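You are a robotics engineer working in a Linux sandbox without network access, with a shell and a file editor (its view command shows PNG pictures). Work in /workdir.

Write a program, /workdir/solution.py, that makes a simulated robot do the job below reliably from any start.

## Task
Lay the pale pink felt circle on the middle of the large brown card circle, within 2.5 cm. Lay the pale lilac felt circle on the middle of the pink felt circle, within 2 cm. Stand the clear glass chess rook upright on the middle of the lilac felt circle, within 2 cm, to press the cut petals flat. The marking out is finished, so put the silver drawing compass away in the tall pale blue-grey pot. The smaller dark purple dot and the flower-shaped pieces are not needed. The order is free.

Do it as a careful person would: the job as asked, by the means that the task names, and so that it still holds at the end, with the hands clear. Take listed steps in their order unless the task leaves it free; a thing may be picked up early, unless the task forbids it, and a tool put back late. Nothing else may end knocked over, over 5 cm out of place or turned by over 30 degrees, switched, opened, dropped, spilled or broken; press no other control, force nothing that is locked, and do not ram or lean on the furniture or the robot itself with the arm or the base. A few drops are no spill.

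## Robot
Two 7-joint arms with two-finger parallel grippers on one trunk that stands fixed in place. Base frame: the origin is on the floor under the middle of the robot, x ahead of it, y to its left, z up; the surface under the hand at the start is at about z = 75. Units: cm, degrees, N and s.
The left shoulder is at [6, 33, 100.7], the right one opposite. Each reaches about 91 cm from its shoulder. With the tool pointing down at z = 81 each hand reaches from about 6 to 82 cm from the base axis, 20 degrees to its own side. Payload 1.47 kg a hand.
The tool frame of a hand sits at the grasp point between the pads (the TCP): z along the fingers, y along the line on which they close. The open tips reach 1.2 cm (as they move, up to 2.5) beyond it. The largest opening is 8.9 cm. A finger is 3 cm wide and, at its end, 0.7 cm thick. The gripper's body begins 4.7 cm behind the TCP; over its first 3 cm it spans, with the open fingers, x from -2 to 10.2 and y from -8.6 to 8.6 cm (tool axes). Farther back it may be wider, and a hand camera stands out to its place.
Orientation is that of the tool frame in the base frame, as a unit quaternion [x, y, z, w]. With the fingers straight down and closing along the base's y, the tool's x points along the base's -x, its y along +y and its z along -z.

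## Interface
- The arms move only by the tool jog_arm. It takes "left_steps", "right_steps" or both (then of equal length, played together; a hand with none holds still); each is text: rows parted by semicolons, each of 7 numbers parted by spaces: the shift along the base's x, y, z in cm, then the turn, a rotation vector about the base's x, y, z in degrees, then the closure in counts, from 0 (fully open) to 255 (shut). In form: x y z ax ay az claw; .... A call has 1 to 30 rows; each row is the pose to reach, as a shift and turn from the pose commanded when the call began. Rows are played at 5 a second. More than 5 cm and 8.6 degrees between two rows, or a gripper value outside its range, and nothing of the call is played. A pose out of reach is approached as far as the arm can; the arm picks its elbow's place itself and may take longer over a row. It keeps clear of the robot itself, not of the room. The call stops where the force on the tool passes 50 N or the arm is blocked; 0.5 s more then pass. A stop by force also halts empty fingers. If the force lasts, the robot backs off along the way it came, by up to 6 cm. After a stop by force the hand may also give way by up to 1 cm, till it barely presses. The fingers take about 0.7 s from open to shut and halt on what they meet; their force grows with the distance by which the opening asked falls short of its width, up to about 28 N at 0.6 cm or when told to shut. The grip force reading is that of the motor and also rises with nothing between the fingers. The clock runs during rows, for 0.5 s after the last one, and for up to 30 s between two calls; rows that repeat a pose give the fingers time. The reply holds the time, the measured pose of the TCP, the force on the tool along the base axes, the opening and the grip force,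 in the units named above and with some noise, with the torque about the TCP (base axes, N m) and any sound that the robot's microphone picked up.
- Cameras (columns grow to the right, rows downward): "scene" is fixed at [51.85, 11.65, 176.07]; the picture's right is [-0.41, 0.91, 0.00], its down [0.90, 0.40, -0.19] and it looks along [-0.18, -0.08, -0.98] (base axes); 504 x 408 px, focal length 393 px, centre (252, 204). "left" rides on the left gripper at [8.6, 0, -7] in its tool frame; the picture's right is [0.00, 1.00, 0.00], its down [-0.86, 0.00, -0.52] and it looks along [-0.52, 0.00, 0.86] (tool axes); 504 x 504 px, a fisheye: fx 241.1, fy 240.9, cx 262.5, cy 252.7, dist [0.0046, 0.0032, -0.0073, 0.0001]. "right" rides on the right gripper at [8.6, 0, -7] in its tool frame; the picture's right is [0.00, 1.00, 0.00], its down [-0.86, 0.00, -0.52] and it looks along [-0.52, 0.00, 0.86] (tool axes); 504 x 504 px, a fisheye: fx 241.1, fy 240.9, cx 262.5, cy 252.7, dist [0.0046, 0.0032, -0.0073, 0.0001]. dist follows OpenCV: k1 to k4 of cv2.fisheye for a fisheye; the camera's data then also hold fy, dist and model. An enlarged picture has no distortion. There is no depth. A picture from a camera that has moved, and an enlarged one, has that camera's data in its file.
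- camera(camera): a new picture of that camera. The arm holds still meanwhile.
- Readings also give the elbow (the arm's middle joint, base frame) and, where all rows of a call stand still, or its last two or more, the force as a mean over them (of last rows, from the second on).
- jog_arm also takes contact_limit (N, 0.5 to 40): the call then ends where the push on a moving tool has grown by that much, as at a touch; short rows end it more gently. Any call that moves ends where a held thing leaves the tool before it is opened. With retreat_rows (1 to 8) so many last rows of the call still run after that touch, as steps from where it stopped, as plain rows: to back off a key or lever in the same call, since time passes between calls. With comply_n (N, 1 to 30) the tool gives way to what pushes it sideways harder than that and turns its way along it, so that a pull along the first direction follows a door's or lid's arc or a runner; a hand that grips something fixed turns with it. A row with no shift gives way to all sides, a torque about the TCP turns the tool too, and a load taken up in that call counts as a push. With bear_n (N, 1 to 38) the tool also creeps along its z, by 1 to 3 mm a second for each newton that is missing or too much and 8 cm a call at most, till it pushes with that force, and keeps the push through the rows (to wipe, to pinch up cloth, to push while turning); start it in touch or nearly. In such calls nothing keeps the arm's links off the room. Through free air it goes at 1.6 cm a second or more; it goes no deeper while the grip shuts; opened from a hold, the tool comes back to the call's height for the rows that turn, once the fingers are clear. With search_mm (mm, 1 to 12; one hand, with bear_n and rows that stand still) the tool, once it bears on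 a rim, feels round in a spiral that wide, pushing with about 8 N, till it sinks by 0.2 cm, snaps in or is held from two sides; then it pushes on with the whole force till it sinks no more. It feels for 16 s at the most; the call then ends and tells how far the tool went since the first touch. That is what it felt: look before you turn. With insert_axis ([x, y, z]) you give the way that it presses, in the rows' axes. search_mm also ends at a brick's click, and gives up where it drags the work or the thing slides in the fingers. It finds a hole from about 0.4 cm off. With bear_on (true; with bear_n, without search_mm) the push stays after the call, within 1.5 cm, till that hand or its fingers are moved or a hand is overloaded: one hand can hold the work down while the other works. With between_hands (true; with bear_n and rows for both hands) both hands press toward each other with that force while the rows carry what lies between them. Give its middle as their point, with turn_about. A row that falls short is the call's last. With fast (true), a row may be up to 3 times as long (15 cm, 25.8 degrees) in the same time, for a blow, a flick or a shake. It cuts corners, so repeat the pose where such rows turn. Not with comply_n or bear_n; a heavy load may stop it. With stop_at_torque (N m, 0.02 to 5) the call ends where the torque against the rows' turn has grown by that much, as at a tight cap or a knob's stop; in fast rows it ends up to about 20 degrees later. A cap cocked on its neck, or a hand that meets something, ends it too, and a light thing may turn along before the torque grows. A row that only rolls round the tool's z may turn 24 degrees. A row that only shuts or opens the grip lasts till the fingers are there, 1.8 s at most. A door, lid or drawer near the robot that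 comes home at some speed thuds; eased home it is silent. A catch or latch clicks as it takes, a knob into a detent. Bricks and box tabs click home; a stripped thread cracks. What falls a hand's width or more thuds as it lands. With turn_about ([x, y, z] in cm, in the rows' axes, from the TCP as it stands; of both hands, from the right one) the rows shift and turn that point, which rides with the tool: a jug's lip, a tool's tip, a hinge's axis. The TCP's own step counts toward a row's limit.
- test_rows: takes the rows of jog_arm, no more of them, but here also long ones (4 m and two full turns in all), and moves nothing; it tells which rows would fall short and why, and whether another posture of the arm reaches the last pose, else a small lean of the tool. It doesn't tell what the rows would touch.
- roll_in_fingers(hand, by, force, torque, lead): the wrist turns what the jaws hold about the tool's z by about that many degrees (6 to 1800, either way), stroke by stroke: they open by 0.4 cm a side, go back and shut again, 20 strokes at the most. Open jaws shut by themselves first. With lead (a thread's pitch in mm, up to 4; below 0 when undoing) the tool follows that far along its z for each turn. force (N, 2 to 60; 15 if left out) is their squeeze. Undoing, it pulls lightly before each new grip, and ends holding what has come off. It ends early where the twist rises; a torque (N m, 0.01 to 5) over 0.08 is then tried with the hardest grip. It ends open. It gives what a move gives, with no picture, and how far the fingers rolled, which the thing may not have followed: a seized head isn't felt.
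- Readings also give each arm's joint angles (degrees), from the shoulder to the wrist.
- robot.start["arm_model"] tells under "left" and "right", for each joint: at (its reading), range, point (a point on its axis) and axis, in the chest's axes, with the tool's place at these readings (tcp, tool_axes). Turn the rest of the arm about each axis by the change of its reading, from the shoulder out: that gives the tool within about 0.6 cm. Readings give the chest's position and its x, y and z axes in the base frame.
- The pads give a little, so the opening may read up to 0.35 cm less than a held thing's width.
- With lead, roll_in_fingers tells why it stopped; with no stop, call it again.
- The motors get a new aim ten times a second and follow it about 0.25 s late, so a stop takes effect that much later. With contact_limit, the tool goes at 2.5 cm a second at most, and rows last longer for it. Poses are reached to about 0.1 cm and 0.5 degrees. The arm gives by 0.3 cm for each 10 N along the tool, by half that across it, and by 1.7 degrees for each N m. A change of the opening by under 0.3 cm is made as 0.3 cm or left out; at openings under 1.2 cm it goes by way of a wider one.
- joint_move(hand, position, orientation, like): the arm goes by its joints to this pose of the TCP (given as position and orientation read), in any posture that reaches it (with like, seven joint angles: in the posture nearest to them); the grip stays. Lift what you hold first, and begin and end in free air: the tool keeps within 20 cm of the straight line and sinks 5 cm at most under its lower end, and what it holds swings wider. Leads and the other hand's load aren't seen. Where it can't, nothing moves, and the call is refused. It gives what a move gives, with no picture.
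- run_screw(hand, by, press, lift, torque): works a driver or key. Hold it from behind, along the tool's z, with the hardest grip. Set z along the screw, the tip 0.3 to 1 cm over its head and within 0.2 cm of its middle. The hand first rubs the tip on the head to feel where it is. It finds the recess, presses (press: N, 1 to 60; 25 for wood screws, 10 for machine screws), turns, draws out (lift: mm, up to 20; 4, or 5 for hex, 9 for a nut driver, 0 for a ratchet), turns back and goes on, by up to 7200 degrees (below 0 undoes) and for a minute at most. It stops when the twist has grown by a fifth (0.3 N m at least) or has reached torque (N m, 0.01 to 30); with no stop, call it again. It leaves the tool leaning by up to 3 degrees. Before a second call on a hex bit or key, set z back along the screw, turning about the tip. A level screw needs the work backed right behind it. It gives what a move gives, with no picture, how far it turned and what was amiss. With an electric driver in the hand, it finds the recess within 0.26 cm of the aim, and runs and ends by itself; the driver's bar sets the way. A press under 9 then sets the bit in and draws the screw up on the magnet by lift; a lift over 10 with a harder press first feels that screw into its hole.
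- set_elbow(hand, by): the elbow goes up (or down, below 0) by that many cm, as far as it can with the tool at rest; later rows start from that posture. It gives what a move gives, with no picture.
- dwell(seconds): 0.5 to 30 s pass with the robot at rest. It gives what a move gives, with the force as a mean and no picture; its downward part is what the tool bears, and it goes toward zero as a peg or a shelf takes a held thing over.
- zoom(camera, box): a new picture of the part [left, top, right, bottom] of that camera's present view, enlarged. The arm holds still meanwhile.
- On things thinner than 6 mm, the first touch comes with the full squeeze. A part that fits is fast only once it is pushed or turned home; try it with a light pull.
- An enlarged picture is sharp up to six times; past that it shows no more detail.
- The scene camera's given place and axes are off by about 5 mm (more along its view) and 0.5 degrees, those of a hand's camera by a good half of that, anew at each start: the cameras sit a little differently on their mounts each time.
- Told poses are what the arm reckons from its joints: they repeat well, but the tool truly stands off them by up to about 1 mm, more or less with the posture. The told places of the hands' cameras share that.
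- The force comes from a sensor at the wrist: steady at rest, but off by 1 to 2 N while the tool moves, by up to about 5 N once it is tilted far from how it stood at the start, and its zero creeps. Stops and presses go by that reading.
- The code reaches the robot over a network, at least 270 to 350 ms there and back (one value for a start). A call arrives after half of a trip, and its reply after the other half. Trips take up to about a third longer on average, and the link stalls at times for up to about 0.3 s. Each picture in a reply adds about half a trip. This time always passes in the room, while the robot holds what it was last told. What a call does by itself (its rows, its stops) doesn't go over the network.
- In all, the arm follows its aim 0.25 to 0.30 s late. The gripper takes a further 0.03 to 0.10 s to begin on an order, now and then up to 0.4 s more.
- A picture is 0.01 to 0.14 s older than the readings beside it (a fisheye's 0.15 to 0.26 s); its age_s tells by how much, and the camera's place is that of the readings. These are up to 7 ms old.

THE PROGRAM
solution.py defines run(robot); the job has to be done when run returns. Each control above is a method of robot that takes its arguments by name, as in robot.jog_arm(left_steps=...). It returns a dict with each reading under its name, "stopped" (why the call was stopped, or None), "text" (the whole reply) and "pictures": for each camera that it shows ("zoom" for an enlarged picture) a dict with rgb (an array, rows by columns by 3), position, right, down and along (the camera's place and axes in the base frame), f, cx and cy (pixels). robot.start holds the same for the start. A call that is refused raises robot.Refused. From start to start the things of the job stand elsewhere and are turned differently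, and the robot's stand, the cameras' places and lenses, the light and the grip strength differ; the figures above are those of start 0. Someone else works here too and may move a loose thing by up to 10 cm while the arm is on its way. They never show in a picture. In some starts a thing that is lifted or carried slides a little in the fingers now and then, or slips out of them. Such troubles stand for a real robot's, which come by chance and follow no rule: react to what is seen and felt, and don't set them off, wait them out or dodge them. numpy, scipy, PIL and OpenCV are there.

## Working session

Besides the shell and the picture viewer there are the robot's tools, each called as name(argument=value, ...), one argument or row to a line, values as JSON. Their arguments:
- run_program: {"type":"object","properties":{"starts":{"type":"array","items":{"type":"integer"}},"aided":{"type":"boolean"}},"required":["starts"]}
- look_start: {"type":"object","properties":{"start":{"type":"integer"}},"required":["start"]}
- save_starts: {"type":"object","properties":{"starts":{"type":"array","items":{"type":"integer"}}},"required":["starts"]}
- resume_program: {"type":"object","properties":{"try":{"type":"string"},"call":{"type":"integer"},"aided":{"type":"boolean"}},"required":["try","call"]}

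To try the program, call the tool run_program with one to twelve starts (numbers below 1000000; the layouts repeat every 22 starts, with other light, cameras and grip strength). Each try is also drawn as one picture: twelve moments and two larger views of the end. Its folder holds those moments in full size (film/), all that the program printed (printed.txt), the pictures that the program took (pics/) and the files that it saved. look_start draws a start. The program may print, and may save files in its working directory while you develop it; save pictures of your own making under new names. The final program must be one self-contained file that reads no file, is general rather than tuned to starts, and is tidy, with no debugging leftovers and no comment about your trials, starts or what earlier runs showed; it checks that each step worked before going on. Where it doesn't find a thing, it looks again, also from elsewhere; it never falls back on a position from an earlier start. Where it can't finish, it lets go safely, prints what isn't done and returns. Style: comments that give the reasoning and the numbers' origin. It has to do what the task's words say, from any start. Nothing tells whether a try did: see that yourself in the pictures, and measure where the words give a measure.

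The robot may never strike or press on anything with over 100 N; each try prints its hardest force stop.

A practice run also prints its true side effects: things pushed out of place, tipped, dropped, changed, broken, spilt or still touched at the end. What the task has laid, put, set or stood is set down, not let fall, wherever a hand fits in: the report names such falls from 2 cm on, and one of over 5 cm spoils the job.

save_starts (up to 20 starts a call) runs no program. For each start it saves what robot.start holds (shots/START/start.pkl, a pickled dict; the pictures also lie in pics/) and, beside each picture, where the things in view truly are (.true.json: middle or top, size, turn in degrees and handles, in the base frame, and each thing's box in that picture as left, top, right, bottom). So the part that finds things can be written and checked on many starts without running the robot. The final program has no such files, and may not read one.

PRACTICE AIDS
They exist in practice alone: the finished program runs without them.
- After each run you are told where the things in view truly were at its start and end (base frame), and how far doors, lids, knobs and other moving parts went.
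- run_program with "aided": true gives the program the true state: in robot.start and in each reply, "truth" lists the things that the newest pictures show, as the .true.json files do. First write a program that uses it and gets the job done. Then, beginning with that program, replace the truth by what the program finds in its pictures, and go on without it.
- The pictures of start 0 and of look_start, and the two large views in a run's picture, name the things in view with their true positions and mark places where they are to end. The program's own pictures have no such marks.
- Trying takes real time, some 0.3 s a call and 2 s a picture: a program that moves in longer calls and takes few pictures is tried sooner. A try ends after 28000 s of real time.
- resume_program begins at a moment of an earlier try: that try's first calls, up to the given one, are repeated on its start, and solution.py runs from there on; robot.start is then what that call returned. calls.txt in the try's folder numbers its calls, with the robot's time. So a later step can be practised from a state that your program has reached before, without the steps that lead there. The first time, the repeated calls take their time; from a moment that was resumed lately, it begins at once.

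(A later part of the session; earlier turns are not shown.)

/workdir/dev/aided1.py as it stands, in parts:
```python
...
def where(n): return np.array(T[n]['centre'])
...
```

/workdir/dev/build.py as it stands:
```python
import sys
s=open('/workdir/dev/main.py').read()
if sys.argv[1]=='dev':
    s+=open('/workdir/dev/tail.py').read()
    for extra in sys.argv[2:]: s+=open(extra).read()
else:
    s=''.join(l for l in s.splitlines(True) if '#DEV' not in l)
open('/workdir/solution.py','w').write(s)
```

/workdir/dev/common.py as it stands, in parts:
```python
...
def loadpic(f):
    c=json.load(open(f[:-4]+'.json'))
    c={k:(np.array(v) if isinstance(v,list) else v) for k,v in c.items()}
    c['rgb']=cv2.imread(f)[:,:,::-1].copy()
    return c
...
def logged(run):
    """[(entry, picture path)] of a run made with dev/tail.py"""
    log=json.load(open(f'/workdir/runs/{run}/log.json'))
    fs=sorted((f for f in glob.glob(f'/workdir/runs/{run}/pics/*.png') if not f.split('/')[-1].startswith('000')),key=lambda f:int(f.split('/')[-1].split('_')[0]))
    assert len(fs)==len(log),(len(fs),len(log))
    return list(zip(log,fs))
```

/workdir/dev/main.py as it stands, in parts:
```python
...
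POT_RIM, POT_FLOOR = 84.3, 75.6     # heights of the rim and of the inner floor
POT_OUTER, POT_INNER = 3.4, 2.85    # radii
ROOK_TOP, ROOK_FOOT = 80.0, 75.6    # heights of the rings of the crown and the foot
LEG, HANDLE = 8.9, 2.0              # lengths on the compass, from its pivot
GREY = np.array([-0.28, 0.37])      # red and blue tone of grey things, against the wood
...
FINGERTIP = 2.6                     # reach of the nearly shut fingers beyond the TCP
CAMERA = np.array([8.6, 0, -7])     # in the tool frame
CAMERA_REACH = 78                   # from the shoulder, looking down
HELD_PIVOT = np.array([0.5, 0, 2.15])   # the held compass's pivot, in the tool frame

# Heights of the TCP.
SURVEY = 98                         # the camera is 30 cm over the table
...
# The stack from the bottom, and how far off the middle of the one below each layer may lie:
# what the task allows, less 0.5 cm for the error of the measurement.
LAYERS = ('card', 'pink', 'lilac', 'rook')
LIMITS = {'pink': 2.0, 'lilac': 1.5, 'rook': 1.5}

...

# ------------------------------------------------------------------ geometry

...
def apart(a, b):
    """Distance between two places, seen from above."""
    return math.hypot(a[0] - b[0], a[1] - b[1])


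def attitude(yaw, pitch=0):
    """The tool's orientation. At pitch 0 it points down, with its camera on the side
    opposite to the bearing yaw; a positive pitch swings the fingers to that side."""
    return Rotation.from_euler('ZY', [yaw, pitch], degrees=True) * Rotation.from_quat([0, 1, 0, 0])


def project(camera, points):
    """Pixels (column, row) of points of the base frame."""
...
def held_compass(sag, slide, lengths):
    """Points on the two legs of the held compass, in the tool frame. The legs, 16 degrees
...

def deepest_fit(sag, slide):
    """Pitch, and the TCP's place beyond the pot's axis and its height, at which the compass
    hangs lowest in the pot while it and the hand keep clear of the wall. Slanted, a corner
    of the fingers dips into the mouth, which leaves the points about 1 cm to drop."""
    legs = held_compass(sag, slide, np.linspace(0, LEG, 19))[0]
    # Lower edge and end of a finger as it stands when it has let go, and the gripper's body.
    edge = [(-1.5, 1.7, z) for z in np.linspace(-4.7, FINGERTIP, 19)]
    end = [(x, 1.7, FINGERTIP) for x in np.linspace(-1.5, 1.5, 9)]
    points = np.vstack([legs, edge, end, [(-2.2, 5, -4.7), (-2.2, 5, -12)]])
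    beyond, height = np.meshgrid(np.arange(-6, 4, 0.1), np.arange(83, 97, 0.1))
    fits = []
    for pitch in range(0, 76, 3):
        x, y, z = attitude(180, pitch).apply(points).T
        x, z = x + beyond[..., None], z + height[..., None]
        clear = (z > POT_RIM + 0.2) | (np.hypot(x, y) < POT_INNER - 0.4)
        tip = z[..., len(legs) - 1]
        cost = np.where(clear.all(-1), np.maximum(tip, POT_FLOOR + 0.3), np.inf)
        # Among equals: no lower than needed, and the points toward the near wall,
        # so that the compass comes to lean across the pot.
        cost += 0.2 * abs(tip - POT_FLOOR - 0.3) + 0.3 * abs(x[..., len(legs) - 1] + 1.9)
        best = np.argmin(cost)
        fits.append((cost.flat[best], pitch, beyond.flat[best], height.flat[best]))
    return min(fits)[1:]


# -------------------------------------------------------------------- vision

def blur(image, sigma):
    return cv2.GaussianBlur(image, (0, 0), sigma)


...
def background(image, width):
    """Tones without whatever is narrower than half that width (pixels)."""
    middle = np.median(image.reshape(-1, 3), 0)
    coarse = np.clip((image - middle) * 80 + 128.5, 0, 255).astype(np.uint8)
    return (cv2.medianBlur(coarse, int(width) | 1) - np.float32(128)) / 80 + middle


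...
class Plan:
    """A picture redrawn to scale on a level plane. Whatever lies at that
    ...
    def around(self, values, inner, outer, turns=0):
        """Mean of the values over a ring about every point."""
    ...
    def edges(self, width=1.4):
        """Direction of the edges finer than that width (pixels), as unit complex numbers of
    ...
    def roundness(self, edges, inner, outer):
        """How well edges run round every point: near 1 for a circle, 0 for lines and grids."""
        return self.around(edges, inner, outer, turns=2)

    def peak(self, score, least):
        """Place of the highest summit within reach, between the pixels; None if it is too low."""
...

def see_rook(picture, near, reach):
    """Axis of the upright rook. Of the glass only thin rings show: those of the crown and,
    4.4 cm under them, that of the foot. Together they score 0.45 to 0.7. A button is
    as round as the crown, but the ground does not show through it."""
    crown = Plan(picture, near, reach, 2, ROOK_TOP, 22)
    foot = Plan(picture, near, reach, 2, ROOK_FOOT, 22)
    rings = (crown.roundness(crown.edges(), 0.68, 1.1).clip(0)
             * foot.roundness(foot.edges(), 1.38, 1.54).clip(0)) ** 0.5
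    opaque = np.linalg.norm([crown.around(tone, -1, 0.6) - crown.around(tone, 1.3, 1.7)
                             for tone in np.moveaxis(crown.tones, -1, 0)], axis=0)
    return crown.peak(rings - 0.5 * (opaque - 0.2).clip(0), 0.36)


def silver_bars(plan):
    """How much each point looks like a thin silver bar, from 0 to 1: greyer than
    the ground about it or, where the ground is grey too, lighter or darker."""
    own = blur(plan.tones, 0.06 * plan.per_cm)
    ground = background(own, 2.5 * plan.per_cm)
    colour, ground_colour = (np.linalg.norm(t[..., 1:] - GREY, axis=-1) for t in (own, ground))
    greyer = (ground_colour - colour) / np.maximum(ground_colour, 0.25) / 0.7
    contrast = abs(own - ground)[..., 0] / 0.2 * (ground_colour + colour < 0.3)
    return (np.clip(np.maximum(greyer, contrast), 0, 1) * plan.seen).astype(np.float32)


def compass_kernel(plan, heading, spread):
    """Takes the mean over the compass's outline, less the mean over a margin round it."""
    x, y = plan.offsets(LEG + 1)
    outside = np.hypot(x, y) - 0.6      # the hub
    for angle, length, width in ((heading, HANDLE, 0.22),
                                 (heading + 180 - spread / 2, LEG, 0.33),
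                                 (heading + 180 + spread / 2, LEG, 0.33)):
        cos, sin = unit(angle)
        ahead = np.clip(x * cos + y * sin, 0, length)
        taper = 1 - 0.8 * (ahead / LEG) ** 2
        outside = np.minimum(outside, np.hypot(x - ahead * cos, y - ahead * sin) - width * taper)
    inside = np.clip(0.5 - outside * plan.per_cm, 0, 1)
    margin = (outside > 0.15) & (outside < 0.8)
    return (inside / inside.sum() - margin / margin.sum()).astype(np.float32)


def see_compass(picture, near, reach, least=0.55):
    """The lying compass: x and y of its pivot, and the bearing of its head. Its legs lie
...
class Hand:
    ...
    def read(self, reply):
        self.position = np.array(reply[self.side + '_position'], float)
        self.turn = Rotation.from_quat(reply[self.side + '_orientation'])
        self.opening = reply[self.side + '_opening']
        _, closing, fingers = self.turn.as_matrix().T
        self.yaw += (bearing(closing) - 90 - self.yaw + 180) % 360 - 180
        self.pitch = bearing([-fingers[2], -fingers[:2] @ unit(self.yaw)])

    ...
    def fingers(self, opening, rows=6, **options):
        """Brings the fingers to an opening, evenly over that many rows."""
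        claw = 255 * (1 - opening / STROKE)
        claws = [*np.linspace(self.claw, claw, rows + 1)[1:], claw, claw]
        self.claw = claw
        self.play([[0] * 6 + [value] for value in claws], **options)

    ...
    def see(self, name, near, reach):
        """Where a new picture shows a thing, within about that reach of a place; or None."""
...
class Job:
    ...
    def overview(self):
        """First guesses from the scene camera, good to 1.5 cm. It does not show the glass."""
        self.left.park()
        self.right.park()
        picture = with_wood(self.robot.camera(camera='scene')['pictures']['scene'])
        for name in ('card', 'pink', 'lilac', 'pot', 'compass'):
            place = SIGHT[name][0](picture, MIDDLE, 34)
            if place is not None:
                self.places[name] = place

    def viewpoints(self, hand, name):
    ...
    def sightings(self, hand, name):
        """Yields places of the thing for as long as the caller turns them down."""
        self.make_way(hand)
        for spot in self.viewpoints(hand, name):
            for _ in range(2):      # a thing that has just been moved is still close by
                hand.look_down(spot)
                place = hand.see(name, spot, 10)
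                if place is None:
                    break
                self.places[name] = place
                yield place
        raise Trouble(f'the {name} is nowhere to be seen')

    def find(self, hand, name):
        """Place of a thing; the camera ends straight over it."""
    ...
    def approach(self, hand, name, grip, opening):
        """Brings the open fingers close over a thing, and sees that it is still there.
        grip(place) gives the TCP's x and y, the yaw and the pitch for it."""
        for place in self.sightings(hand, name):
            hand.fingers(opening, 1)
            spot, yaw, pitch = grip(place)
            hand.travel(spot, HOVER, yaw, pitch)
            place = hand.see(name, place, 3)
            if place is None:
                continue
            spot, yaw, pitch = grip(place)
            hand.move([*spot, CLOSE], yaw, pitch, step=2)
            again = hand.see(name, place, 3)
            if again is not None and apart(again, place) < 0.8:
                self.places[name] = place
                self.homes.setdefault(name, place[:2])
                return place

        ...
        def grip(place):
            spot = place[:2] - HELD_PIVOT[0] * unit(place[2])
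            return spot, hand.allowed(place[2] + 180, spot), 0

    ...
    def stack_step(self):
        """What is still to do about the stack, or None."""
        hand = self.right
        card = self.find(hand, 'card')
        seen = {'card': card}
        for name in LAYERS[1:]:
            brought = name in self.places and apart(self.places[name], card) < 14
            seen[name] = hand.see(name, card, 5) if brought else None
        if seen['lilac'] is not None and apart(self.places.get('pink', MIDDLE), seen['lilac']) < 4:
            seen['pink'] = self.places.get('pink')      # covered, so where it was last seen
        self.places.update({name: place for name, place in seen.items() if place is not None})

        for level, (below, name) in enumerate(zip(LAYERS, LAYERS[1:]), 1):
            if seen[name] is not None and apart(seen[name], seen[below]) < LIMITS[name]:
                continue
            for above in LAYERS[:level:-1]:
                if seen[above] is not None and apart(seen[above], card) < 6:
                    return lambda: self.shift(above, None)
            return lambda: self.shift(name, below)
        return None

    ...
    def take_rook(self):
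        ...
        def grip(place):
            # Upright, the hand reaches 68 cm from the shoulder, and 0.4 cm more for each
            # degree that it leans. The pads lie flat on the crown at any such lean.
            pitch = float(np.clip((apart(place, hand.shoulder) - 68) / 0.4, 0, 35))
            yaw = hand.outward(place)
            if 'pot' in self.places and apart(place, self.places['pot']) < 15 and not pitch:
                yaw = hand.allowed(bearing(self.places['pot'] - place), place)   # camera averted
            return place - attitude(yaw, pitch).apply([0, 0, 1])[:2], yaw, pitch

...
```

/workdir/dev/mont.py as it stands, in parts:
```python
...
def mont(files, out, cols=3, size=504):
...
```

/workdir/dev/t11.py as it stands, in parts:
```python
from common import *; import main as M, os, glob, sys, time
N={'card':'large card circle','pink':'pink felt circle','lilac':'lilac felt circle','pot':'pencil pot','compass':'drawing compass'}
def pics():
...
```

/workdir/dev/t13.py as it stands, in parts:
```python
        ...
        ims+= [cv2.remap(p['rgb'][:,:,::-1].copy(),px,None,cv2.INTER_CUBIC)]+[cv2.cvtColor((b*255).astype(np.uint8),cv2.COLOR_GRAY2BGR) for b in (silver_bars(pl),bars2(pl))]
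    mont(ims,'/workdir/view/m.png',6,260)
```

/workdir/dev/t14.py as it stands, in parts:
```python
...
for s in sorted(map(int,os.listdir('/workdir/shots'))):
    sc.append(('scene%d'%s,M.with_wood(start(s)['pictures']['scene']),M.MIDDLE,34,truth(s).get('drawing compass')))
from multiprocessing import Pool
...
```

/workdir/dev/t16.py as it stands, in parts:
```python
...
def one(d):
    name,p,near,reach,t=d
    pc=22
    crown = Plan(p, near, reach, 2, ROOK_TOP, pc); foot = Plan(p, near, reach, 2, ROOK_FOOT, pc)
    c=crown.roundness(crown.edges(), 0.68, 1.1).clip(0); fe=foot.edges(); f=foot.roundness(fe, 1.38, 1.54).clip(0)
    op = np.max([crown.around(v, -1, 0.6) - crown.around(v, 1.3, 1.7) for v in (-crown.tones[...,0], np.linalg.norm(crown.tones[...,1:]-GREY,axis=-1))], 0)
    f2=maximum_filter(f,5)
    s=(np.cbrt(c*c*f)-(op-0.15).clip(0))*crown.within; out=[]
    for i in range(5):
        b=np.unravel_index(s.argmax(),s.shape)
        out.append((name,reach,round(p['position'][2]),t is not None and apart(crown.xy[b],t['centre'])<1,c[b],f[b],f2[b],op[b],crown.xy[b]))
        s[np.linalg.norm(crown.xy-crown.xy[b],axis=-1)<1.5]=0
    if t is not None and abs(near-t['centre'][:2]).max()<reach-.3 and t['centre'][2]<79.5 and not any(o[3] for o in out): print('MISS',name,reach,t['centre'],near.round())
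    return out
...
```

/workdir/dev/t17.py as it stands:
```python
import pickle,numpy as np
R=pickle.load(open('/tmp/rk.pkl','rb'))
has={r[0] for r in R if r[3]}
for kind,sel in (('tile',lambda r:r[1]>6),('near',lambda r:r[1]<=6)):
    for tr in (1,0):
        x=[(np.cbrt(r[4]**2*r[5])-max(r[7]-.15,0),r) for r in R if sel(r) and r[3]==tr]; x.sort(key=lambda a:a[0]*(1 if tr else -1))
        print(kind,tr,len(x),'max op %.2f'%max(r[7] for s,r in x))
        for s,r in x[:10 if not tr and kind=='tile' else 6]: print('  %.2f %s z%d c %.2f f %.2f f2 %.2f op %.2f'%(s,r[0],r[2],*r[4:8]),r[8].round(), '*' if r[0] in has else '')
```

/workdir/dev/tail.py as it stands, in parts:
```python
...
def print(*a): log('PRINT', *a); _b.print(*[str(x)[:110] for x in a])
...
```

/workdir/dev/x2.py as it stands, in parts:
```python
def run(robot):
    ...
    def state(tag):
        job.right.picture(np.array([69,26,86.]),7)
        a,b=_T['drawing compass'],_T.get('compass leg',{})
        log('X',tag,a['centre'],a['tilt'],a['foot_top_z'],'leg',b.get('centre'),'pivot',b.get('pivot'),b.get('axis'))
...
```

```bash
cd /workdir/dev; python3 - <<'E'
s=open('t16.py').read()
a=s.index("    op = "); b=s.index("\n",a)
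s=s[:a]+"    op = np.linalg.norm([crown.around(tone, 0.65, 0.85) - crown.around(tone, 1.3, 1.7) for tone in np.moveaxis(crown.tones, -1, 0)], axis=0)"+s[b:]
s=s.replace("(op-0.15).clip(0)","(op-0.2).clip(0)*1.5")
open('t16.py','w').write(s)
E
sed -i 's/max(r\[7\]-.15,0)/1.5*max(r[7]-.2,0)/' t17.py; OMP_NUM_THREADS=1 python3 t16.py; python3 t17.py
```

```text
MISS start17/013 10 [27.2, 19.6, 77.8] [34. 15.]
tile 1 32 max op 0.14
  0.33 start1/012 z105 c 0.37 f 0.27 f2 0.29 op 0.03 [41. 16.] *
  0.38 start10/281 z105 c 0.53 f 0.20 f2 0.21 op 0.11 [51.  8.] *
  0.40 start10/549 z105 c 0.63 f 0.16 f2 0.17 op 0.13 [52. -8.] *
  0.41 start7/317 z105 c 0.53 f 0.24 f2 0.24 op 0.12 [32. -5.] *
  0.41 start10/275 z105 c 0.63 f 0.18 f2 0.18 op 0.13 [51.  8.] *
  0.42 start20/136 z105 c 0.52 f 0.28 f2 0.35 op 0.10 [37.  7.] *
tile 0 408 max op 0.26
  0.49 start10/393 z105 c 0.60 f 0.36 f2 0.39 op 0.21 [ 75. -12.] 
  0.35 start2/139 z105 c 0.49 f 0.18 f2 0.24 op 0.20 [65. -4.] 
  0.31 start10/570 z105 c 0.29 f 0.34 f2 0.40 op 0.20 [85.  4.] 
  0.30 start10/435 z105 c 0.36 f 0.21 f2 0.25 op 0.20 [ 76. -14.] 
  0.30 start10/555 z105 c 0.30 f 0.33 f2 0.36 op 0.21 [ 58. -18.] 
  0.28 start1017/132 z105 c 0.26 f 0.32 f2 0.32 op 0.15 [47. -9.] 
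  0.28 start9/009 z105 c 0.26 f 0.31 f2 0.32 op 0.16 [39. 23.] *
  0.27 start3/008 z105 c 0.26 f 0.27 f2 0.30 op 0.19 [40.  2.] *
  0.26 start1009/131 z105 c 0.22 f 0.35 f2 0.36 op 0.20 [41. -8.] 
  0.26 start1017/132 z105 c 0.24 f 0.29 f2 0.36 op 0.17 [46. -8.] 
near 1 59 max op 0.21
  0.46 start5/451 z91 c 0.53 f 0.35 f2 0.35 op 0.02 [41. 16.] *
  0.48 start17/128 z91 c 0.53 f 0.39 f2 0.41 op 0.18 [27. 20.] *
  0.48 start1017/142 z91 c 0.54 f 0.39 f2 0.39 op 0.04 [42. 16.] *
  0.49 start9/127 z91 c 0.51 f 0.44 f2 0.45 op 0.11 [48. 22.] *
  0.49 start1/127 z91 c 0.52 f 0.43 f2 0.45 op 0.12 [41. 16.] *
  0.50 start21/153 z91 c 0.57 f 0.39 f2 0.40 op 0.11 [39.  6.] *
near 0 301 max op 0.25
  0.32 start2/143 z98 c 0.59 f 0.19 f2 0.28 op 0.25 [67. -2.] 
  0.30 start1/142 z97 c 0.42 f 0.16 f2 0.16 op 0.05 [ 58. -10.] *
  0.29 start2/157 z91 c 0.39 f 0.16 f2 0.23 op 0.19 [66. -1.] 
  0.28 start10/588 z105 c 0.29 f 0.27 f2 0.30 op 0.20 [ 58. -18.] 
  0.28 start10/340 z105 c 0.28 f 0.28 f2 0.29 op 0.20 [ 58. -18.] 
  0.28 start2/146 z92 c 0.42 f 0.12 f2 0.21 op 0.16 [67. -1.] 
```

```bash
cd /workdir; grep -v "^ *[0-9]* *#" runs/018_start12/out.txt | sed -n '22,66p' | cut -c1-110; grep "#" runs/018_start12/out.txt | awk '$1>330 && $1<480' | cut -c1-60 | grep -v "o 8\.\|o 6\.\|o 5\."
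```

```text
    0 FN see_held_compass (np.float64(-1.5), np.float64(0.75)) (np.float32(0.98268783), np.float64(0.300000000
    0 FN deepest_fit (69, np.float64(-0.6000000000000192), np.float64(85.59999999999985)) (np.float32(0.982687
    0 SEE pot pic 90 [69.1  15.95] score 0.72 err [ 0.1  -0.05] true [69. 16.]
    0 FN pot_is_filled True 0.04177484068916686 {'centre': [72.1, 15.9, 80.8], 'tilt': 91, 'foot_top_z': [75.5
    0 SEE card pic 95 [ 58.96 -15.89] score 0.86 err [-0.04  0.11] true [ 59. -16.]
    0 SEE card pic 97 [ 59.01 -15.9 ] score 0.92 err [0.01 0.1 ] true [ 59. -16.]
    0 SEE pink pic 99 [ 39.98 -17.29] score 0.88 err [-0.02  0.21] true [ 40.  -17.5]
    0 SEE pink pic 102 [ 40.03 -17.33] score 0.89 err [0.03 0.17] true [ 40.  -17.5]
    0 SEE pink pic 104 [ 40.07 -17.29] score 0.87 err [0.07 0.21] true [ 40.  -17.5]
  229 PRINT dropped pink [ 45.4  -17.96  85.16]
  229 PRINT Trouble: dev drop
    0 SEE card pic 117 [ 59.01 -15.9 ] score 0.85 err [0.01 0.1 ] true [ 59. -16.]
    0 SEE pink pic 118 None score 0.00 err None true [ 46.  -17.9]
    0 SEE pink pic 120 [ 45.96 -17.72] score 0.71 err [-0.04  0.18] true [ 46.  -17.9]
    0 SEE pink pic 123 [ 45.71 -18.04] score 0.72 err [-0.29 -0.14] true [ 46.  -17.9]
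    0 SEE pink pic 125 [ 45.68 -18.14] score 0.69 err [-0.32 -0.24] true [ 46.  -17.9]
    0 SEE card pic 132 [ 58.81 -16.07] score 0.77 err [-0.19 -0.07] true [ 59. -16.]
    0 SEE card pic 147 [ 59.32 -17.74] score 0.85 err [0.02 0.16] true [ 59.3 -17.9]
    0 SEE card pic 149 [ 59.31 -17.74] score 0.89 err [0.01 0.16] true [ 59.3 -17.9]
    0 SEE pink pic 150 [ 58.95 -16.66] score 0.91 err [0.05 0.14] true [ 58.9 -16.8]
    0 SEE lilac pic 152 [ 39.91 -24.44] score 0.84 err [-0.09  0.06] true [ 40.  -24.5]
    0 SEE lilac pic 155 [ 40.03 -24.43] score 0.85 err [0.03 0.07] true [ 40.  -24.5]
    0 SEE lilac pic 157 [ 40.1  -24.44] score 0.85 err [0.1  0.06] true [ 40.  -24.5]
  323 PRINT dropped lilac [ 45.35 -21.76  85.14]
  323 PRINT Trouble: dev drop
    0 SEE card pic 170 [ 59.33 -17.74] score 0.82 err [0.03 0.16] true [ 59.3 -17.9]
    0 SEE pink pic 171 [ 58.94 -16.66] score 0.90 err [0.04 0.14] true [ 58.9 -16.8]
    0 SEE lilac pic 173 [ 45.45 -21.28] score 0.63 err [-0.05  0.22] true [ 45.5 -21.5]
    0 SEE lilac pic 176 [ 45.2  -21.58] score 0.64 err [-0.3  -0.08] true [ 45.5 -21.5]
    0 SEE lilac pic 178 [ 45.13 -21.59] score 0.64 err [-0.37 -0.09] true [ 45.5 -21.5]
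    0 SEE pink pic 185 [ 58.8  -16.84] score 0.85 err [-0.1  -0.04] true [ 58.9 -16.8]
    0 SEE card pic 200 [ 59.44 -18.93] score 0.84 err [0.04 0.07] true [ 59.4 -19. ]
    0 SEE card pic 202 [ 59.44 -18.95] score 0.88 err [0.04 0.05] true [ 59.4 -19. ]
    0 SEE pink pic 203 None score 0.26 err None true [ 59.  -18.1]
    0 SEE lilac pic 204 [ 59.03 -17.69] score 0.80 err [ 0.13 -0.09] true [ 58.9 -17.6]
    0 SEE lilac pic 206 [ 59.03 -17.71] score 0.81 err [ 0.13 -0.11] true [ 58.9 -17.6]
    0 SEE lilac pic 209 [ 58.72 -17.8 ] score 0.79 err [-0.18 -0.2 ] true [ 58.9 -17.6]
    0 SEE lilac pic 211 [ 58.59 -17.86] score 0.78 err [-0.31 -0.26] true [ 58.9 -17.6]
    0 SEE card pic 230 [ 59.48 -18.32] score 0.86 err [0.08 0.08] true [ 59.4 -18.4]
    0 SEE pink pic 231 None score 0.00 err None true [ 40.7 -25.4]
    0 SEE pink pic 233 None score 0.00 err None true [ 40.7 -25.4]
    0 SEE pink pic 235 None score 0.00 err None true [ 40.7 -25.4]
    0 SEE pink pic 237 None score 0.27 err None true [ 40.7 -25.4]
    0 SEE pink pic 239 None score 0.02 err None true [ 40.7 -25.4]
    0 SEE pink pic 241 None score 0.00 err None true [ 40.7 -25.4]
  333    #174 r [ 41.5 -22.8  94.6] o 2.75 F [-1.7, 1.4, 1.7
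  335    #175 r [ 45.4 -21.3  91. ] o 2.75 F [0.1, 0.3, 0.4]
  337    #177 r [ 45.2 -21.6  84. ] o 2.75 F [0.4, -0.1, 0.1
  341    #179 r [ 45.2 -21.6  78.8] o 2.75 F [-0.4, 0.0, 0.3
  344    #180 r [ 45.2 -21.6  77.7] o 2.75 F [0.0, 0.1, 1.2]
  345    #181 r [ 45.2 -21.6  77.7] o 2.75 F [-0.5, -0.1, 2.
  358    #182 r [ 45.2 -21.5  77.8] o 0.32 F [0.2, -0.3, 3.2
  360    #183 r [ 45.1 -21.6  81.2] o 0.32 F [-0.3, 0.1, 0.1
  361    #184 r [ 50.8 -19.1  81.2] o 0.32 F [0.7, 0.2, 0.0]
  364    #186 r [ 58.8 -16.8  81.2] o 0.32 F [-0.2, 0.3, 0.1
  365    #187 r [ 58.7 -16.8  79. ] o 0.32 F [-0.2, 0.0, 0.0
  368    #188 r [ 58.8 -16.8  78.1] o 0.32 F [0.2, 0.1, 1.7]
  369    #189 r [ 58.7 -16.8  78.1] o 0.32 F [0.6, 0.2, 2.4]
  372    #190 r [ 58.8 -16.8  78. ] o 2.75 F [-0.2, 0.6, 2.7
  373    #191 r [ 58.8 -16.8  80.8] o 2.79 F [0.2, 0.1, 0.0]
  375    #192 r [ 58.8 -16.8  80.8] o 0.17 F [0.1, 0.2, 0.0]
  377    #193 r [ 58.7 -16.8  79.1] o 0.17 F [-0.2, -0.1, 0.
  379    #194 r [ 58.8 -16.8  78.3] o 0.17 F [-0.4, -0.1, 1.
  381    #195 r [ 58.8 -16.8  78. ] o 0.17 F [0.2, 0.3, 3.9]
  383    #196 r [ 58.7 -16.8  83.8] o 0.17 F [0.0, -0.1, 0.4
  395    #207 r [ 55.2 -18.8  94.6] o 2.75 F [-1.7, 1.8, 1.4
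  397    #208 r [ 59.  -17.7  91. ] o 2.75 F [0.1, 0.2, 0.3]
  399    #210 r [ 58.7 -17.8  84. ] o 2.75 F [-0.2, 0.2, 0.5
  402    #212 r [ 58.7 -17.7  78.8] o 2.75 F [-0.1, 0.2, 0.0
  405    #213 r [ 58.8 -17.7  78. ] o 2.75 F [-0.1, 0.0, 1.7
  406    #214 r [ 58.8 -17.7  78. ] o 2.75 F [-0.4, 0.1, 2.8
  414    #215 r [ 58.8 -17.7  78. ] o 0.61 F [-0.1, -0.9, 3.
  416    #216 r [ 58.7 -17.7  81.5] o 0.48 F [-0.2, 0.1, 0.2
  419    #217 r [ 40.  -24.5  81.5] o 0.48 F [0.0, -0.2, 0.6
  420    #218 r [ 40.  -24.5  81.5] o 0.48 F [-0.4, -0.3, 0.
  422    #219 r [ 40.  -24.5  81.5] o 0.48 F [-2.7, -0.6, 5.
  425    #220 r [ 40.  -24.5  80.1] o 2.75 F [-0.2, -0.2, 0.
  426    #221 r [ 40.  -24.5  83.1] o 2.75 F [-0.1, -0.1, -0
  428    #222 r [ 40.  -24.5  83.1] o 0.17 F [0.2, -0.1, 0.1
  431    #223 r [ 40.1 -24.4  79. ] o 0.17 F [-0.2, 0.2, 0.7
  434    #224 r [ 40.  -24.5  78. ] o 0.13 F [-0.1, -0.1, 2.
  436    #225 r [ 40.1 -24.5  77.9] o 0.13 F [-1.4, -0.3, 5.
  438    #226 r [ 40.  -24.4  83.8] o 0.13 F [0.1, -0.1, -0.
```

```bash
cd /workdir/dev; python3 - <<'E'
from common import *; from mont import mont
import main as M, glob
ims=[]
for r in sorted(glob.glob('/workdir/runs/01[2-8]*')):
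    run=r.split('/')[-1]
    L=[(e,f) for e,f in logged(run) if e['tag']=='pot_is_filled']
    if not L: continue
    e,f=L[-1]; T=e['truth']
    if 'drawing compass' not in T or T['drawing compass']['centre'][2]<78: continue
    c=T['drawing compass']; pot=np.array(T['pencil pot']['centre']); p=loadpic(f)
    if len(ims)==0: print(c, T.get('compass leg'), T['pencil pot'])
    print(run,(np.array(c['centre'])-[*pot[:2],0]).round(1),'%.1f'%M.apart(c['centre'],pot),c['tilt'],c['yaw'],c.get('foot_top_z'),'leg',None if 'compass leg' not in T else (np.array(T['compass leg']['centre'])-[*pot[:2],0]).round(1))
    im=p['rgb'][:,:,::-1].copy()
    for k,col in (('drawing compass',(0,0,255)),('compass leg',(0,255,0))):
        if k in T: cv2.circle(im,tuple(int(v) for v in M.project(p,T[k]['centre'])),5,col,-1)
    cv2.putText(im,run[4:],(5,25),0,.9,(0,255,255),2); ims.append(im)
mont(ims,'/workdir/view/m.png',6,260)
E
```

```text
{'name': 'drawing compass', 'centre': [75.3, 29.5, 80.9], 'size': [10.5, 2.5, 0.9], 'yaw': -56.0, 'tilt': 72, 'foot_top_z': [75.6, 86.2]} {'name': 'compass leg', 'centre': [74.5, 28.1, 80.3], 'moves': 'turns', 'axis': [-0.85, 0.42, 0.3], 'pivot': [76.0, 28.3, 84.2], 'now': 15.3, 'shut_open': [8.0, 90.0]} {'name': 'pencil pot', 'centre': [73.7, 28.6, 79.9], 'size': [6.8, 6.8, 9.0], 'yaw': 175.0, 'tilt': 1, 'foot_top_z': [75.3, 84.4]}
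012_start14 [ 1.6  0.9 80.9] 1.8 72 -56.0 [75.6, 86.2] leg [ 0.8 -0.5 80.3]
012_start2 [ 1.8  0.6 80.6] 1.9 69 -56.0 [75.4, 85.7] leg [ 0.7 -0.8 80. ]
013_start20 [ 2.3  0.6 80.7] 2.4 75 -75.0 [75.4, 86.0] leg [ 1.1 -0.5 80.2]
013_start21 [ 2.8 -0.3 80.7] 2.8 83 -123.0 [75.4, 86.1] leg [ 1.2 -0.6 80.2]
013_start4 [ 2.8  0.8 80.7] 2.9 81 -101.0 [75.4, 86.1] leg [ 1.2 -0.2 80.2]
013_start7 [-9.1  3.2 93.4] 9.6 44 -29.0 [89.3, 97.5] leg [-9.8  2.  92.8]
016_start1005 [ 2.8  0.4 80.8] 2.8 84 -106.0 [75.4, 86.1] leg [ 1.4 -0.5 80.2]
016_start1009 [ 1.5  1.4 80.6] 2.1 70 -35.0 [75.4, 85.8] leg [ 1.  -0.2 80.1]
016_start1017 [ 2.8  0.5 80.8] 2.8 93 131.0 [75.4, 86.1] leg [ 1.6  0.3 80.3]
016_start7 [ 2.1  0.  80.6] 2.1 74 -71.0 [75.4, 85.9] leg [ 0.9 -0.6 80.1]
018_start12 [ 3.1 -0.1 80.8] 3.1 91 170.0 [75.5, 86.2] leg [ 1.7 -0.2 80.3]
```

View /workdir/view/m.png

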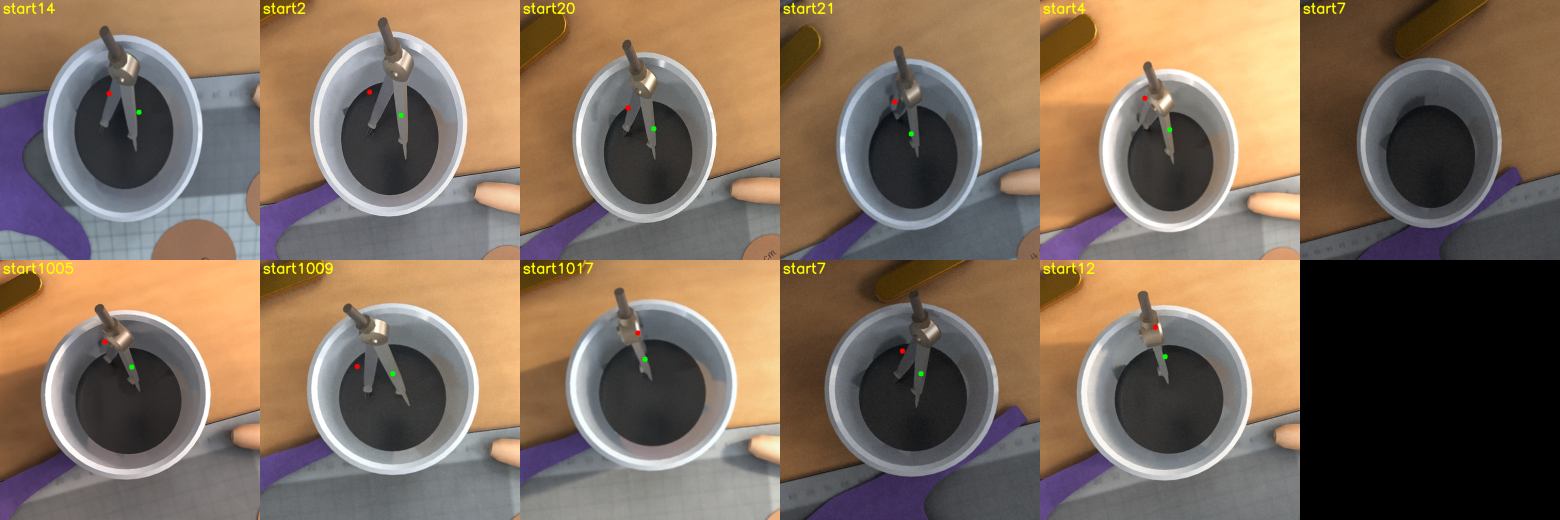

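```bash
cd /workdir; python3 -c "
import cv2; im=cv2.imread('start0/pics/000_scene.png'); print(im.shape); cv2.imwrite('view/m.png',cv2.resize(im,None,fx=2,fy=2,interpolation=cv2.INTER_CUBIC))"; cat runs/016_start1017/calls.txt | sed -n 48,62p | cut -c1-200; grep -n "#5[0-9] " runs/016_start1017/out.txt | cut -c1-140
```

```text
(408, 504, 3)
48 105.9 s camera
49 106.5 s zoom
50 109.6 s jog_arm
51 110.0 s camera
52 110.6 s zoom
53 118.8 s jog_arm
54 124.2 s jog_arm
55 125.4 s jog_arm
56 128.1 s jog_arm
57 130.6 s jog_arm
58 135.1 s jog_arm
59 136.8 s jog_arm
60 139.0 s jog_arm
61 139.4 s camera
62 139.9 s camera
43:  110    #50 l [69.1 26.1 96.3] o 1.2 F [-1.0, -1.1, 0.1] J [11.2, -37.6, -16.2] ez 126.2   
46:  119    #53 l [69.4 26.  94.6] o 1.2 F [-1.2, -0.8, 0.0] J [7.0, -46.7, -15.2] ez 124.31   
47:  124    #54 l [68.5 26.2 86. ] o 1.2 F [-1.0, -1.0, 0.6] J [3.7, -58.2, -16.5] ez 119.09 {'contact_limit': 2}  
48:  125    #55 l [68.4 26.1 85.6] o 1.2 F [-1.1, -1.2, 0.3] J [3.6, -58.9, -16.6] ez 118.68 {'contact_limit': 2}  
49:  128    #56 l [68.4 26.1 85.5] o 2.04 F [-1.4, -1.1, 0.4] J [3.7, -58.9, -16.8] ez 118.71   
50:  131    #57 l [62.8 26.7 90.6] o 2.04 F [-1.3, -0.7, 0.5] J [4.5, -59.1, -13.1] ez 124.2   
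51:  135    #58 r [ 32.  -39.9 108. ] o 8.88 F [0.2, 0.2, 0.3] J [10.2, 88.8, -12.2] ez 125.58   
52:  137    #59 l [62.8 26.8 98. ] o 2.04 F [-1.5, -1.1, 0.6] J [4.6, -46.6, -8.1] ez 128.19   
```

View /workdir/view/m.png

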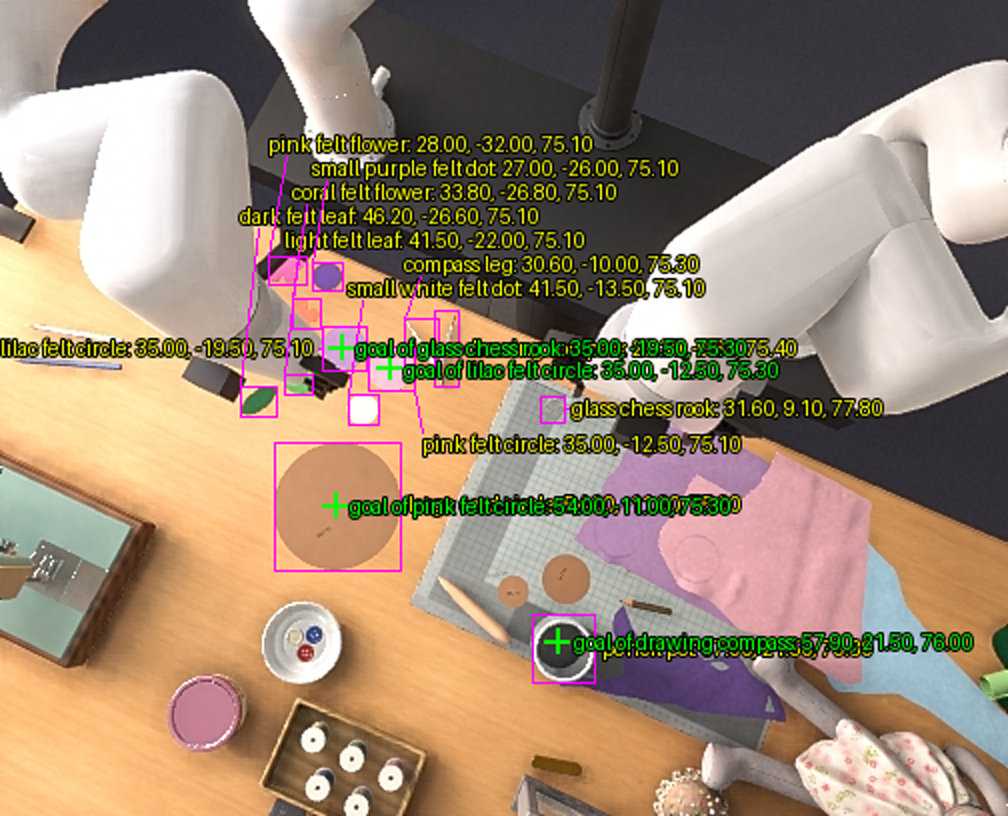

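```bash
cd /workdir; cat runs/017_start1017/out.txt | cut -c1-330 | head -20; diff <(cat dev/main.py dev/tail.py) runs/017_start1017/solution.py | tail -22
```

```text
    0 X held [69.8, 26.8, 82.4] 76 [77.1, 87.8] leg [69.6, 25.7, 81.7] pivot [70.6, 25.8, 85.7] [-0.96, 0.11, 0.25]
  128    #3 l [68.5 26.1 85.5] o 2.0 F [-1.1, -0.6, 0.7] J [3.8, -58.8, -16.8] ez 118.69   
    0 X open [71.7, 26.7, 80.7] 89 [75.4, 86.0] leg [70.4, 26.3, 80.3] pivot [71.5, 26.5, 84.2] [-0.23, 0.97, 0.02]
  132    #6 l [62.9 26.8 90.7] o 2.0 F [-1.4, -1.1, 0.7] J [4.5, -59.1, -13.1] ez 124.18   
    0 X away [71.7, 26.7, 80.7] 89 [75.4, 86.0] leg [70.4, 26.3, 80.3] pivot [71.5, 26.5, 84.2] [-0.23, 0.97, 0.02]
< def see_compass(picture, near, reach, least=0.55):
---
> def see_compass(picture, near, reach):
324c323
<     return np.array([*near, heading]) if top > least else None
---
>     return np.array([*near, heading]) if top > 0.55 else None
621d619
<         hand.fingers(0, 1)
912a911,922
> 
> def run(robot):
>     robot=_Proxy(robot); job=Job(robot); h=job.left; h.claw=255
>     def state(tag):
>         job.right.picture(np.array([69,26,86.]),7)
>         a,b=_T['drawing compass'],_T.get('compass leg',{})
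>         log('X',tag,a['centre'],a['tilt'],a['foot_top_z'],'leg',b.get('centre'),'pivot',b.get('pivot'),b.get('axis'))
>     state('held')
>     h.claw=255*(1-2.0/STROKE); h.play([[0]*6+[h.claw]]*3)
>     state('open')
>     h.move(h.position + [0, 0, 3] - h.turn.apply([0, 0, 6]), step=1)
>     state('away')
```

```bash
cd /workdir; grep -h "FN see_held\|FN deepest" runs/01[2368]*/out.txt | sed 's/np.float[0-9]*//g; s/\([0-9]\.[0-9][0-9]\)[0-9]*/\1/g' | cut -c7-150 | awk '/see_held/{print} /deepest/{print "      ",$2,$3,$4,$5}'; cat dev/t7.py | head -30
```

```text
FN see_held_compass ((0.0), (-0.75)) ((0.73), (0.15)) {'centre': [74.4, 29.4, 93.0], 'tilt': 66, 'foot_top_z': [87.9, 98.1]}
       deepest_fit (69, (-0.60), (85.59))
FN see_held_compass ((1.5), (-0.75)) ((0.87), (-0.29)) {'centre': [59.6, 27.0, 92.6], 'tilt': 66, 'foot_top_z': [87.5, 97.8]}
       deepest_fit (69, (-0.60), (85.59))
FN see_held_compass ((0.0), (0.5)) ((1.04), (0.15)) {'centre': [70.0, 16.8, 92.9], 'tilt': 65, 'foot_top_z': [87.8, 98.0]}
       deepest_fit (69, (-0.60), (85.59))
FN see_held_compass ((0.0), (-0.5)) ((0.79), (1.11e-16)) {'centre': [65.5, 11.4, 92.9], 'tilt': 66, 'foot_top_z': [87.8, 98.0]}
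       deepest_fit (69, (-0.60), (85.59))
FN see_held_compass ((-4.5), (0.0)) ((0.93), (0.60)) {'centre': [64.9, 22.0, 92.6], 'tilt': 65, 'foot_top_z': [87.5, 97.7]}
       deepest_fit (75, (-0.70), (85.69))
FN see_held_compass ((-1.5), (0.75)) ((1.03), (1.11e-16)) {'centre': [70.1, 16.8, 92.9], 'tilt': 66, 'foot_top_z': [87.8, 98.1]}
       deepest_fit (75, (-0.70), (85.69))
FN see_held_compass ((1.5), (0.25)) ((1.04), (0.15)) {'centre': [65.1, 26.8, 93.1], 'tilt': 66, 'foot_top_z': [88.0, 98.2]}
       deepest_fit (69, (-0.60), (85.59))
FN see_held_compass ((4.5), (0.0)) ((0.94), (-0.14)) {'centre': [70.3, 26.9, 93.1], 'tilt': 71, 'foot_top_z': [87.8, 98.3]}
       deepest_fit (69, (-0.60), (85.59))
FN see_held_compass ((-1.5), (-0.25)) ((1.02), (-0.14)) {'centre': [65.7, 19.9, 93.4], 'tilt': 65, 'foot_top_z': [88.3, 98.5]}
       deepest_fit (69, (-0.60), (85.59))
FN see_held_compass ((-1.5), (0.75)) ((0.98), (0.30)) {'centre': [70.4, 16.8, 92.7], 'tilt': 66, 'foot_top_z': [87.6, 97.8]}
       deepest_fit (69, (-0.60), (85.59))
import sys, re, numpy as np, cv2
import main as M
from common import *
for run in sys.argv[1:]:
    L=logged(run); lines=open(f'/workdir/runs/{run}/out.txt').read().split('\n')
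    for i,(e,f) in enumerate(L):
        if e['tag'] in('see_held_compass','deepest_fit'):
            a=loadpic(L[i-2][1]); b=loadpic(f)
            ch=M.see_change(a,b)
            l=[x for x in lines if '#%d l'%(e['n']-2) in x][0]
            tcp=np.array(re.search(r'\[(.*?)\]',l).group(1).split(),float)
            turn=M.attitude(M.bearing(tcp[:2]-[6,33])+180,65)
            t=e['truth'].get('drawing compass')
            print(run,M.see_held_compass(ch,tcp,turn),M.LAST[0], turn.inv().apply(np.array(t['centre'])-tcp).round(2),t.get('tilt'))
```

```bash
cd /workdir/dev; python3 - <<'E'
s=open('main.py').read()
def rep(a,b):
    global s
    assert s.count(a)==1,(s.count(a),a)
    s=s.replace(a,b)
def between(a,b,new):
    global s
    i=s.index(a); j=s.index(b,i); s=s[:i]+new+s[j:]
rep("def see_compass(picture, near, reach, least=0.55):","def see_compass(picture, near, reach):")
rep("if top > least else None","if top > 0.45 else None")
between('def silver_bars(plan):','def compass_kernel','''def silver_bars(plan):
    """How much each point looks like a thin silver bar, from 0 to 1: greyer than the ground
    about it or, where the ground is grey too, lighter or warmer. Shadows are neither."""
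    own = blur(plan.tones, 0.06 * plan.per_cm)
    ground = background(own, 2.5 * plan.per_cm)
    colour, ground_colour = (np.linalg.norm(t[..., 1:] - GREY, axis=-1) for t in (own, ground))
    greyer = (ground_colour - colour) / np.maximum(ground_colour, 0.25) / 0.7
    lighter, warmer, _ = np.moveaxis(own - ground, -1, 0)
    contrast = np.maximum(lighter / 0.2, warmer / 0.08) * (ground_colour < 0.2) * (colour < 0.3)
    return (np.clip(np.maximum(greyer, contrast), 0, 1) * plan.seen).astype(np.float32)


''')
rep('''    """Takes the mean over the compass's outline, less the mean over a margin round it."""''',
'''    """Takes the mean over the compass's outline, less the mean over a margin round it.
    Between the legs the margin counts fourfold, to tell them from a solid wedge."""''')
rep('''    margin = (outside > 0.15) & (outside < 0.8)
''','''    between = abs((np.degrees(np.arctan2(y, x)) - heading) % 360 - 180) < spread / 2
    margin = ((outside > 0.15) & (outside < 0.8)) * (1 + 3 * between)
''')
between('def see_rook(','def silver_bars','''def see_rook(picture, near, reach):
    """Axis of the upright rook. Of the glass only thin rings show: those of the crown and,
    fainter and 4.4 cm under them, that of the foot. Together they score 0.45 or more from
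    close by, and 0.33 or more in a wide view. A button is as round as the crown, but the
    ground does not show through it; that is tried off the middle, where the lamp may glare."""
    crown = Plan(picture, near, reach, 2, ROOK_TOP, 22)
    foot = Plan(picture, near, reach, 2, ROOK_FOOT, 22)
    rings = np.cbrt(crown.roundness(crown.edges(), 0.68, 1.1).clip(0) ** 2
                    * foot.roundness(foot.edges(), 1.38, 1.54).clip(0))
    opaque = np.linalg.norm([crown.around(tone, 0.65, 0.85) - crown.around(tone, 1.3, 1.7)
                             for tone in np.moveaxis(crown.tones, -1, 0)], axis=0)
    return crown.peak(rings - 1.5 * (opaque - 0.2).clip(0), 0.38 if reach <= 5 else 0.31)


''')
between('def deepest_fit(','# ----------------------------------------------------------------'+'---- vision','''def deepest_fit(sag, slide):
    """Pitch, and the TCP's place beyond the pot's axis and its height, that bring the points
    of the compass nearest to the foot of the pot's near wall, while the hand keeps clear.
    A corner of the fingers then dips into the mouth, the points have about 1.5 cm left
    to sink, and the compass comes to lean across the pot."""
    legs = held_compass(sag, slide, np.linspace(0, LEG, 19))[0]
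    # Lower edge and end of a finger as it stands when it has let go, and the gripper's body.
    edge = [(-1.5, 1.7, z) for z in np.linspace(-4.7, FINGERTIP, 19)]
    end = [(x, 1.7, FINGERTIP) for x in np.linspace(-1.5, 1.5, 9)]
    points = np.vstack([legs, edge, end, [(-2.2, 5, -4.7), (-2.2, 5, -12)]])
    room = np.where(np.arange(len(points)) < len(legs), POT_INNER - 0.1, POT_INNER - 0.4)
    beyond, height = np.meshgrid(np.arange(-6, 4, 0.1), np.arange(83, 97, 0.1))
    fits = []
    for pitch in range(0, 76, 2):
        x, y, z = attitude(180, pitch).apply(points).T
        x, z = x + beyond[..., None], z + height[..., None]
        clear = ((z > POT_RIM + 0.2) | (np.hypot(x, y) < room)).all(-1)
        cost = abs(x[..., len(legs) - 1] + POT_INNER) + abs(z[..., len(legs) - 1] - POT_FLOOR - 0.3)
        best = np.argmin(np.where(clear, cost, np.inf))
        fits.append((cost.flat[best], pitch, beyond.flat[best], height.flat[best]))
    return min(fits)[1:]


''')
rep('''                self.places[name] = place
                yield place''','''                yield place''')
rep('''            hand.fingers(opening, 1)
            spot, yaw, pitch = grip(place)
''','''            spot, yaw, pitch = grip(place)
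            if apart(spot, hand.shoulder) > UPRIGHT_REACH + 4 + REACH_PER_DEGREE * pitch:
                continue
            hand.fingers(opening, 1)
''')
rep('''CAMERA_REACH = 78                   # from the shoulder, looking down
''','''CAMERA_REACH = 78                   # from the shoulder, looking down
UPRIGHT_REACH = 68                  # of the TCP from the shoulder, at the table
REACH_PER_DEGREE = 0.4              # what the hand gains by leaning outward
''')
rep('''            # Upright, the hand reaches 68 cm from the shoulder, and 0.4 cm more for each
            # degree that it leans. The pads lie flat on the crown at any such lean.
            pitch = float(np.clip((apart(place, hand.shoulder) - 68) / 0.4, 0, 35))
''','''            # Far out the hand has to lean; the pads still lie flat on the crown.
            lacking = apart(place, hand.shoulder) - UPRIGHT_REACH
            pitch = float(np.clip(lacking / REACH_PER_DEGREE, 0, 35))
''')
between("        card = self.find(hand, 'card')\n        seen","        self.places.update(",'''        former = self.places.get('card')
        card = self.find(hand, 'card')
        seen = {'card': card}
        for name in LAYERS[1:]:
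            brought = name in self.places and apart(self.places[name], card) < 14
            seen[name] = hand.see(name, card, 5) if brought else None
        if seen['lilac'] is not None and former is not None and 'pink' in self.places:
            pink = self.places['pink'] + card - former
            if apart(pink, seen['lilac']) < 4:
                seen['pink'] = pink     # covered, so where on the card it was last seen
''')
open('main.py','w').write(s)
E
python3 - <<'E'
import sys; sys.path.insert(0,'/workdir/dev')
from main import *
for sag,slide in ((0,0),(0,.5),(0,-.75),(6,0),(-4.5,0),(14,0),(30,0),(60,0),(90,0),(-20,0)):
    p,b,h=deepest_fit(sag,slide); t=attitude(180,p).apply(held_compass(sag,slide,[0,LEG])[0])+[b,0,h]
    print(sag,slide,p,round(b,1),round(h,1),t.round(1).tolist())
E
```

```text
0 0 64 -0.7 85.6 [[1.5, -0.0, 85.1], [-2.4, 1.2, 77.1]]
0 0.5 66 -0.7 85.7 [[1.3, -0.0, 84.8], [-2.4, 1.2, 76.7]]
0 -0.75 62 -0.7 85.6 [[1.8, -0.0, 85.7], [-2.4, 1.2, 77.8]]
6 0 60 -0.8 85.5 [[1.3, -0.0, 84.9], [-2.3, 1.2, 76.7]]
-4.5 0 68 -0.6 85.5 [[1.6, -0.0, 85.2], [-2.4, 1.2, 77.2]]
14 0 52 -0.8 85.6 [[1.2, -0.0, 84.7], [-2.4, 1.2, 76.5]]
30 0 38 -0.8 85.7 [[0.9, -0.0, 84.3], [-2.4, 1.2, 76.1]]
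60 0 12 -0.6 86.4 [[0.3, -0.0, 84.4], [-2.4, 1.2, 75.9]]
90 0 0 -2.9 87.2 [[-2.4, -0.0, 85.0], [-2.4, 1.2, 76.1]]
-20 0 74 0.6 86.7 [[2.8, -0.0, 86.6], [-2.4, 1.2, 79.4]]
```

```bash
cd /workdir; python3 - <<'E'
s=open('dev/main.py').read()
s=s.replace("""# what the task allows, less 0.5 cm for the error of the measurement.""","""# what the task allows, less 0.4 cm for the error of the measurement.""").replace("LIMITS = {'pink': 2.0, 'lilac': 1.5, 'rook': 1.5}","LIMITS = {'pink': 2.1, 'lilac': 1.6, 'rook': 1.6}")
open('dev/main.py','w').write(s)
E
python3 dev/build.py dev; cat dev/brief.py
```

```text
import sys,re,glob
for d in sorted(sum((glob.glob('/workdir/runs/'+a+'*') for a in sys.argv[1:]),[])):
    try: L=open(d+'/out.txt').read().split('\n')
    except FileNotFoundError: print(d,'no out'); continue
    sc={}; 
    print('==',d.split('/')[-1])
    for l in L:
        m=re.search(r'SEE (\w+) pic (\d+) (None|\[.*?\]) score (\S+) err (None|\[.*?\]) true (.*)',l)
        if m:
            n,pic,p,s,e,t=m.groups()
            big=e!='None' and max(abs(float(v)) for v in e[1:-1].split())>1.0
            sc.setdefault(n,[]).append(('-' if p=='None' else '!' if big else '')+s.replace('0.','.'))
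            if big: print('  BIG',l.strip()[:130])
        elif 'PRINT' in l and 'Done' not in l: print(' ',l.strip().replace("'",'').replace(' ','',0)[:330])
        elif 'FN' in l and 'deepest' not in l and 'False 0.0 ' not in l: print(' ',re.sub(r'np.float\d+|\{.*','',re.sub(r'(\.\d\d)\d+',r'\1',l.strip()))[:100])
        elif 'out of reach' in l or 'sound' in l.lower() or 'heard' in l.lower() or 'blocked' in l: print('  NOTE',l.strip()[:30],l.strip()[-130:])
    print('  ',' | '.join(k+' '+' '.join(v) for k,v in sc.items()))
```

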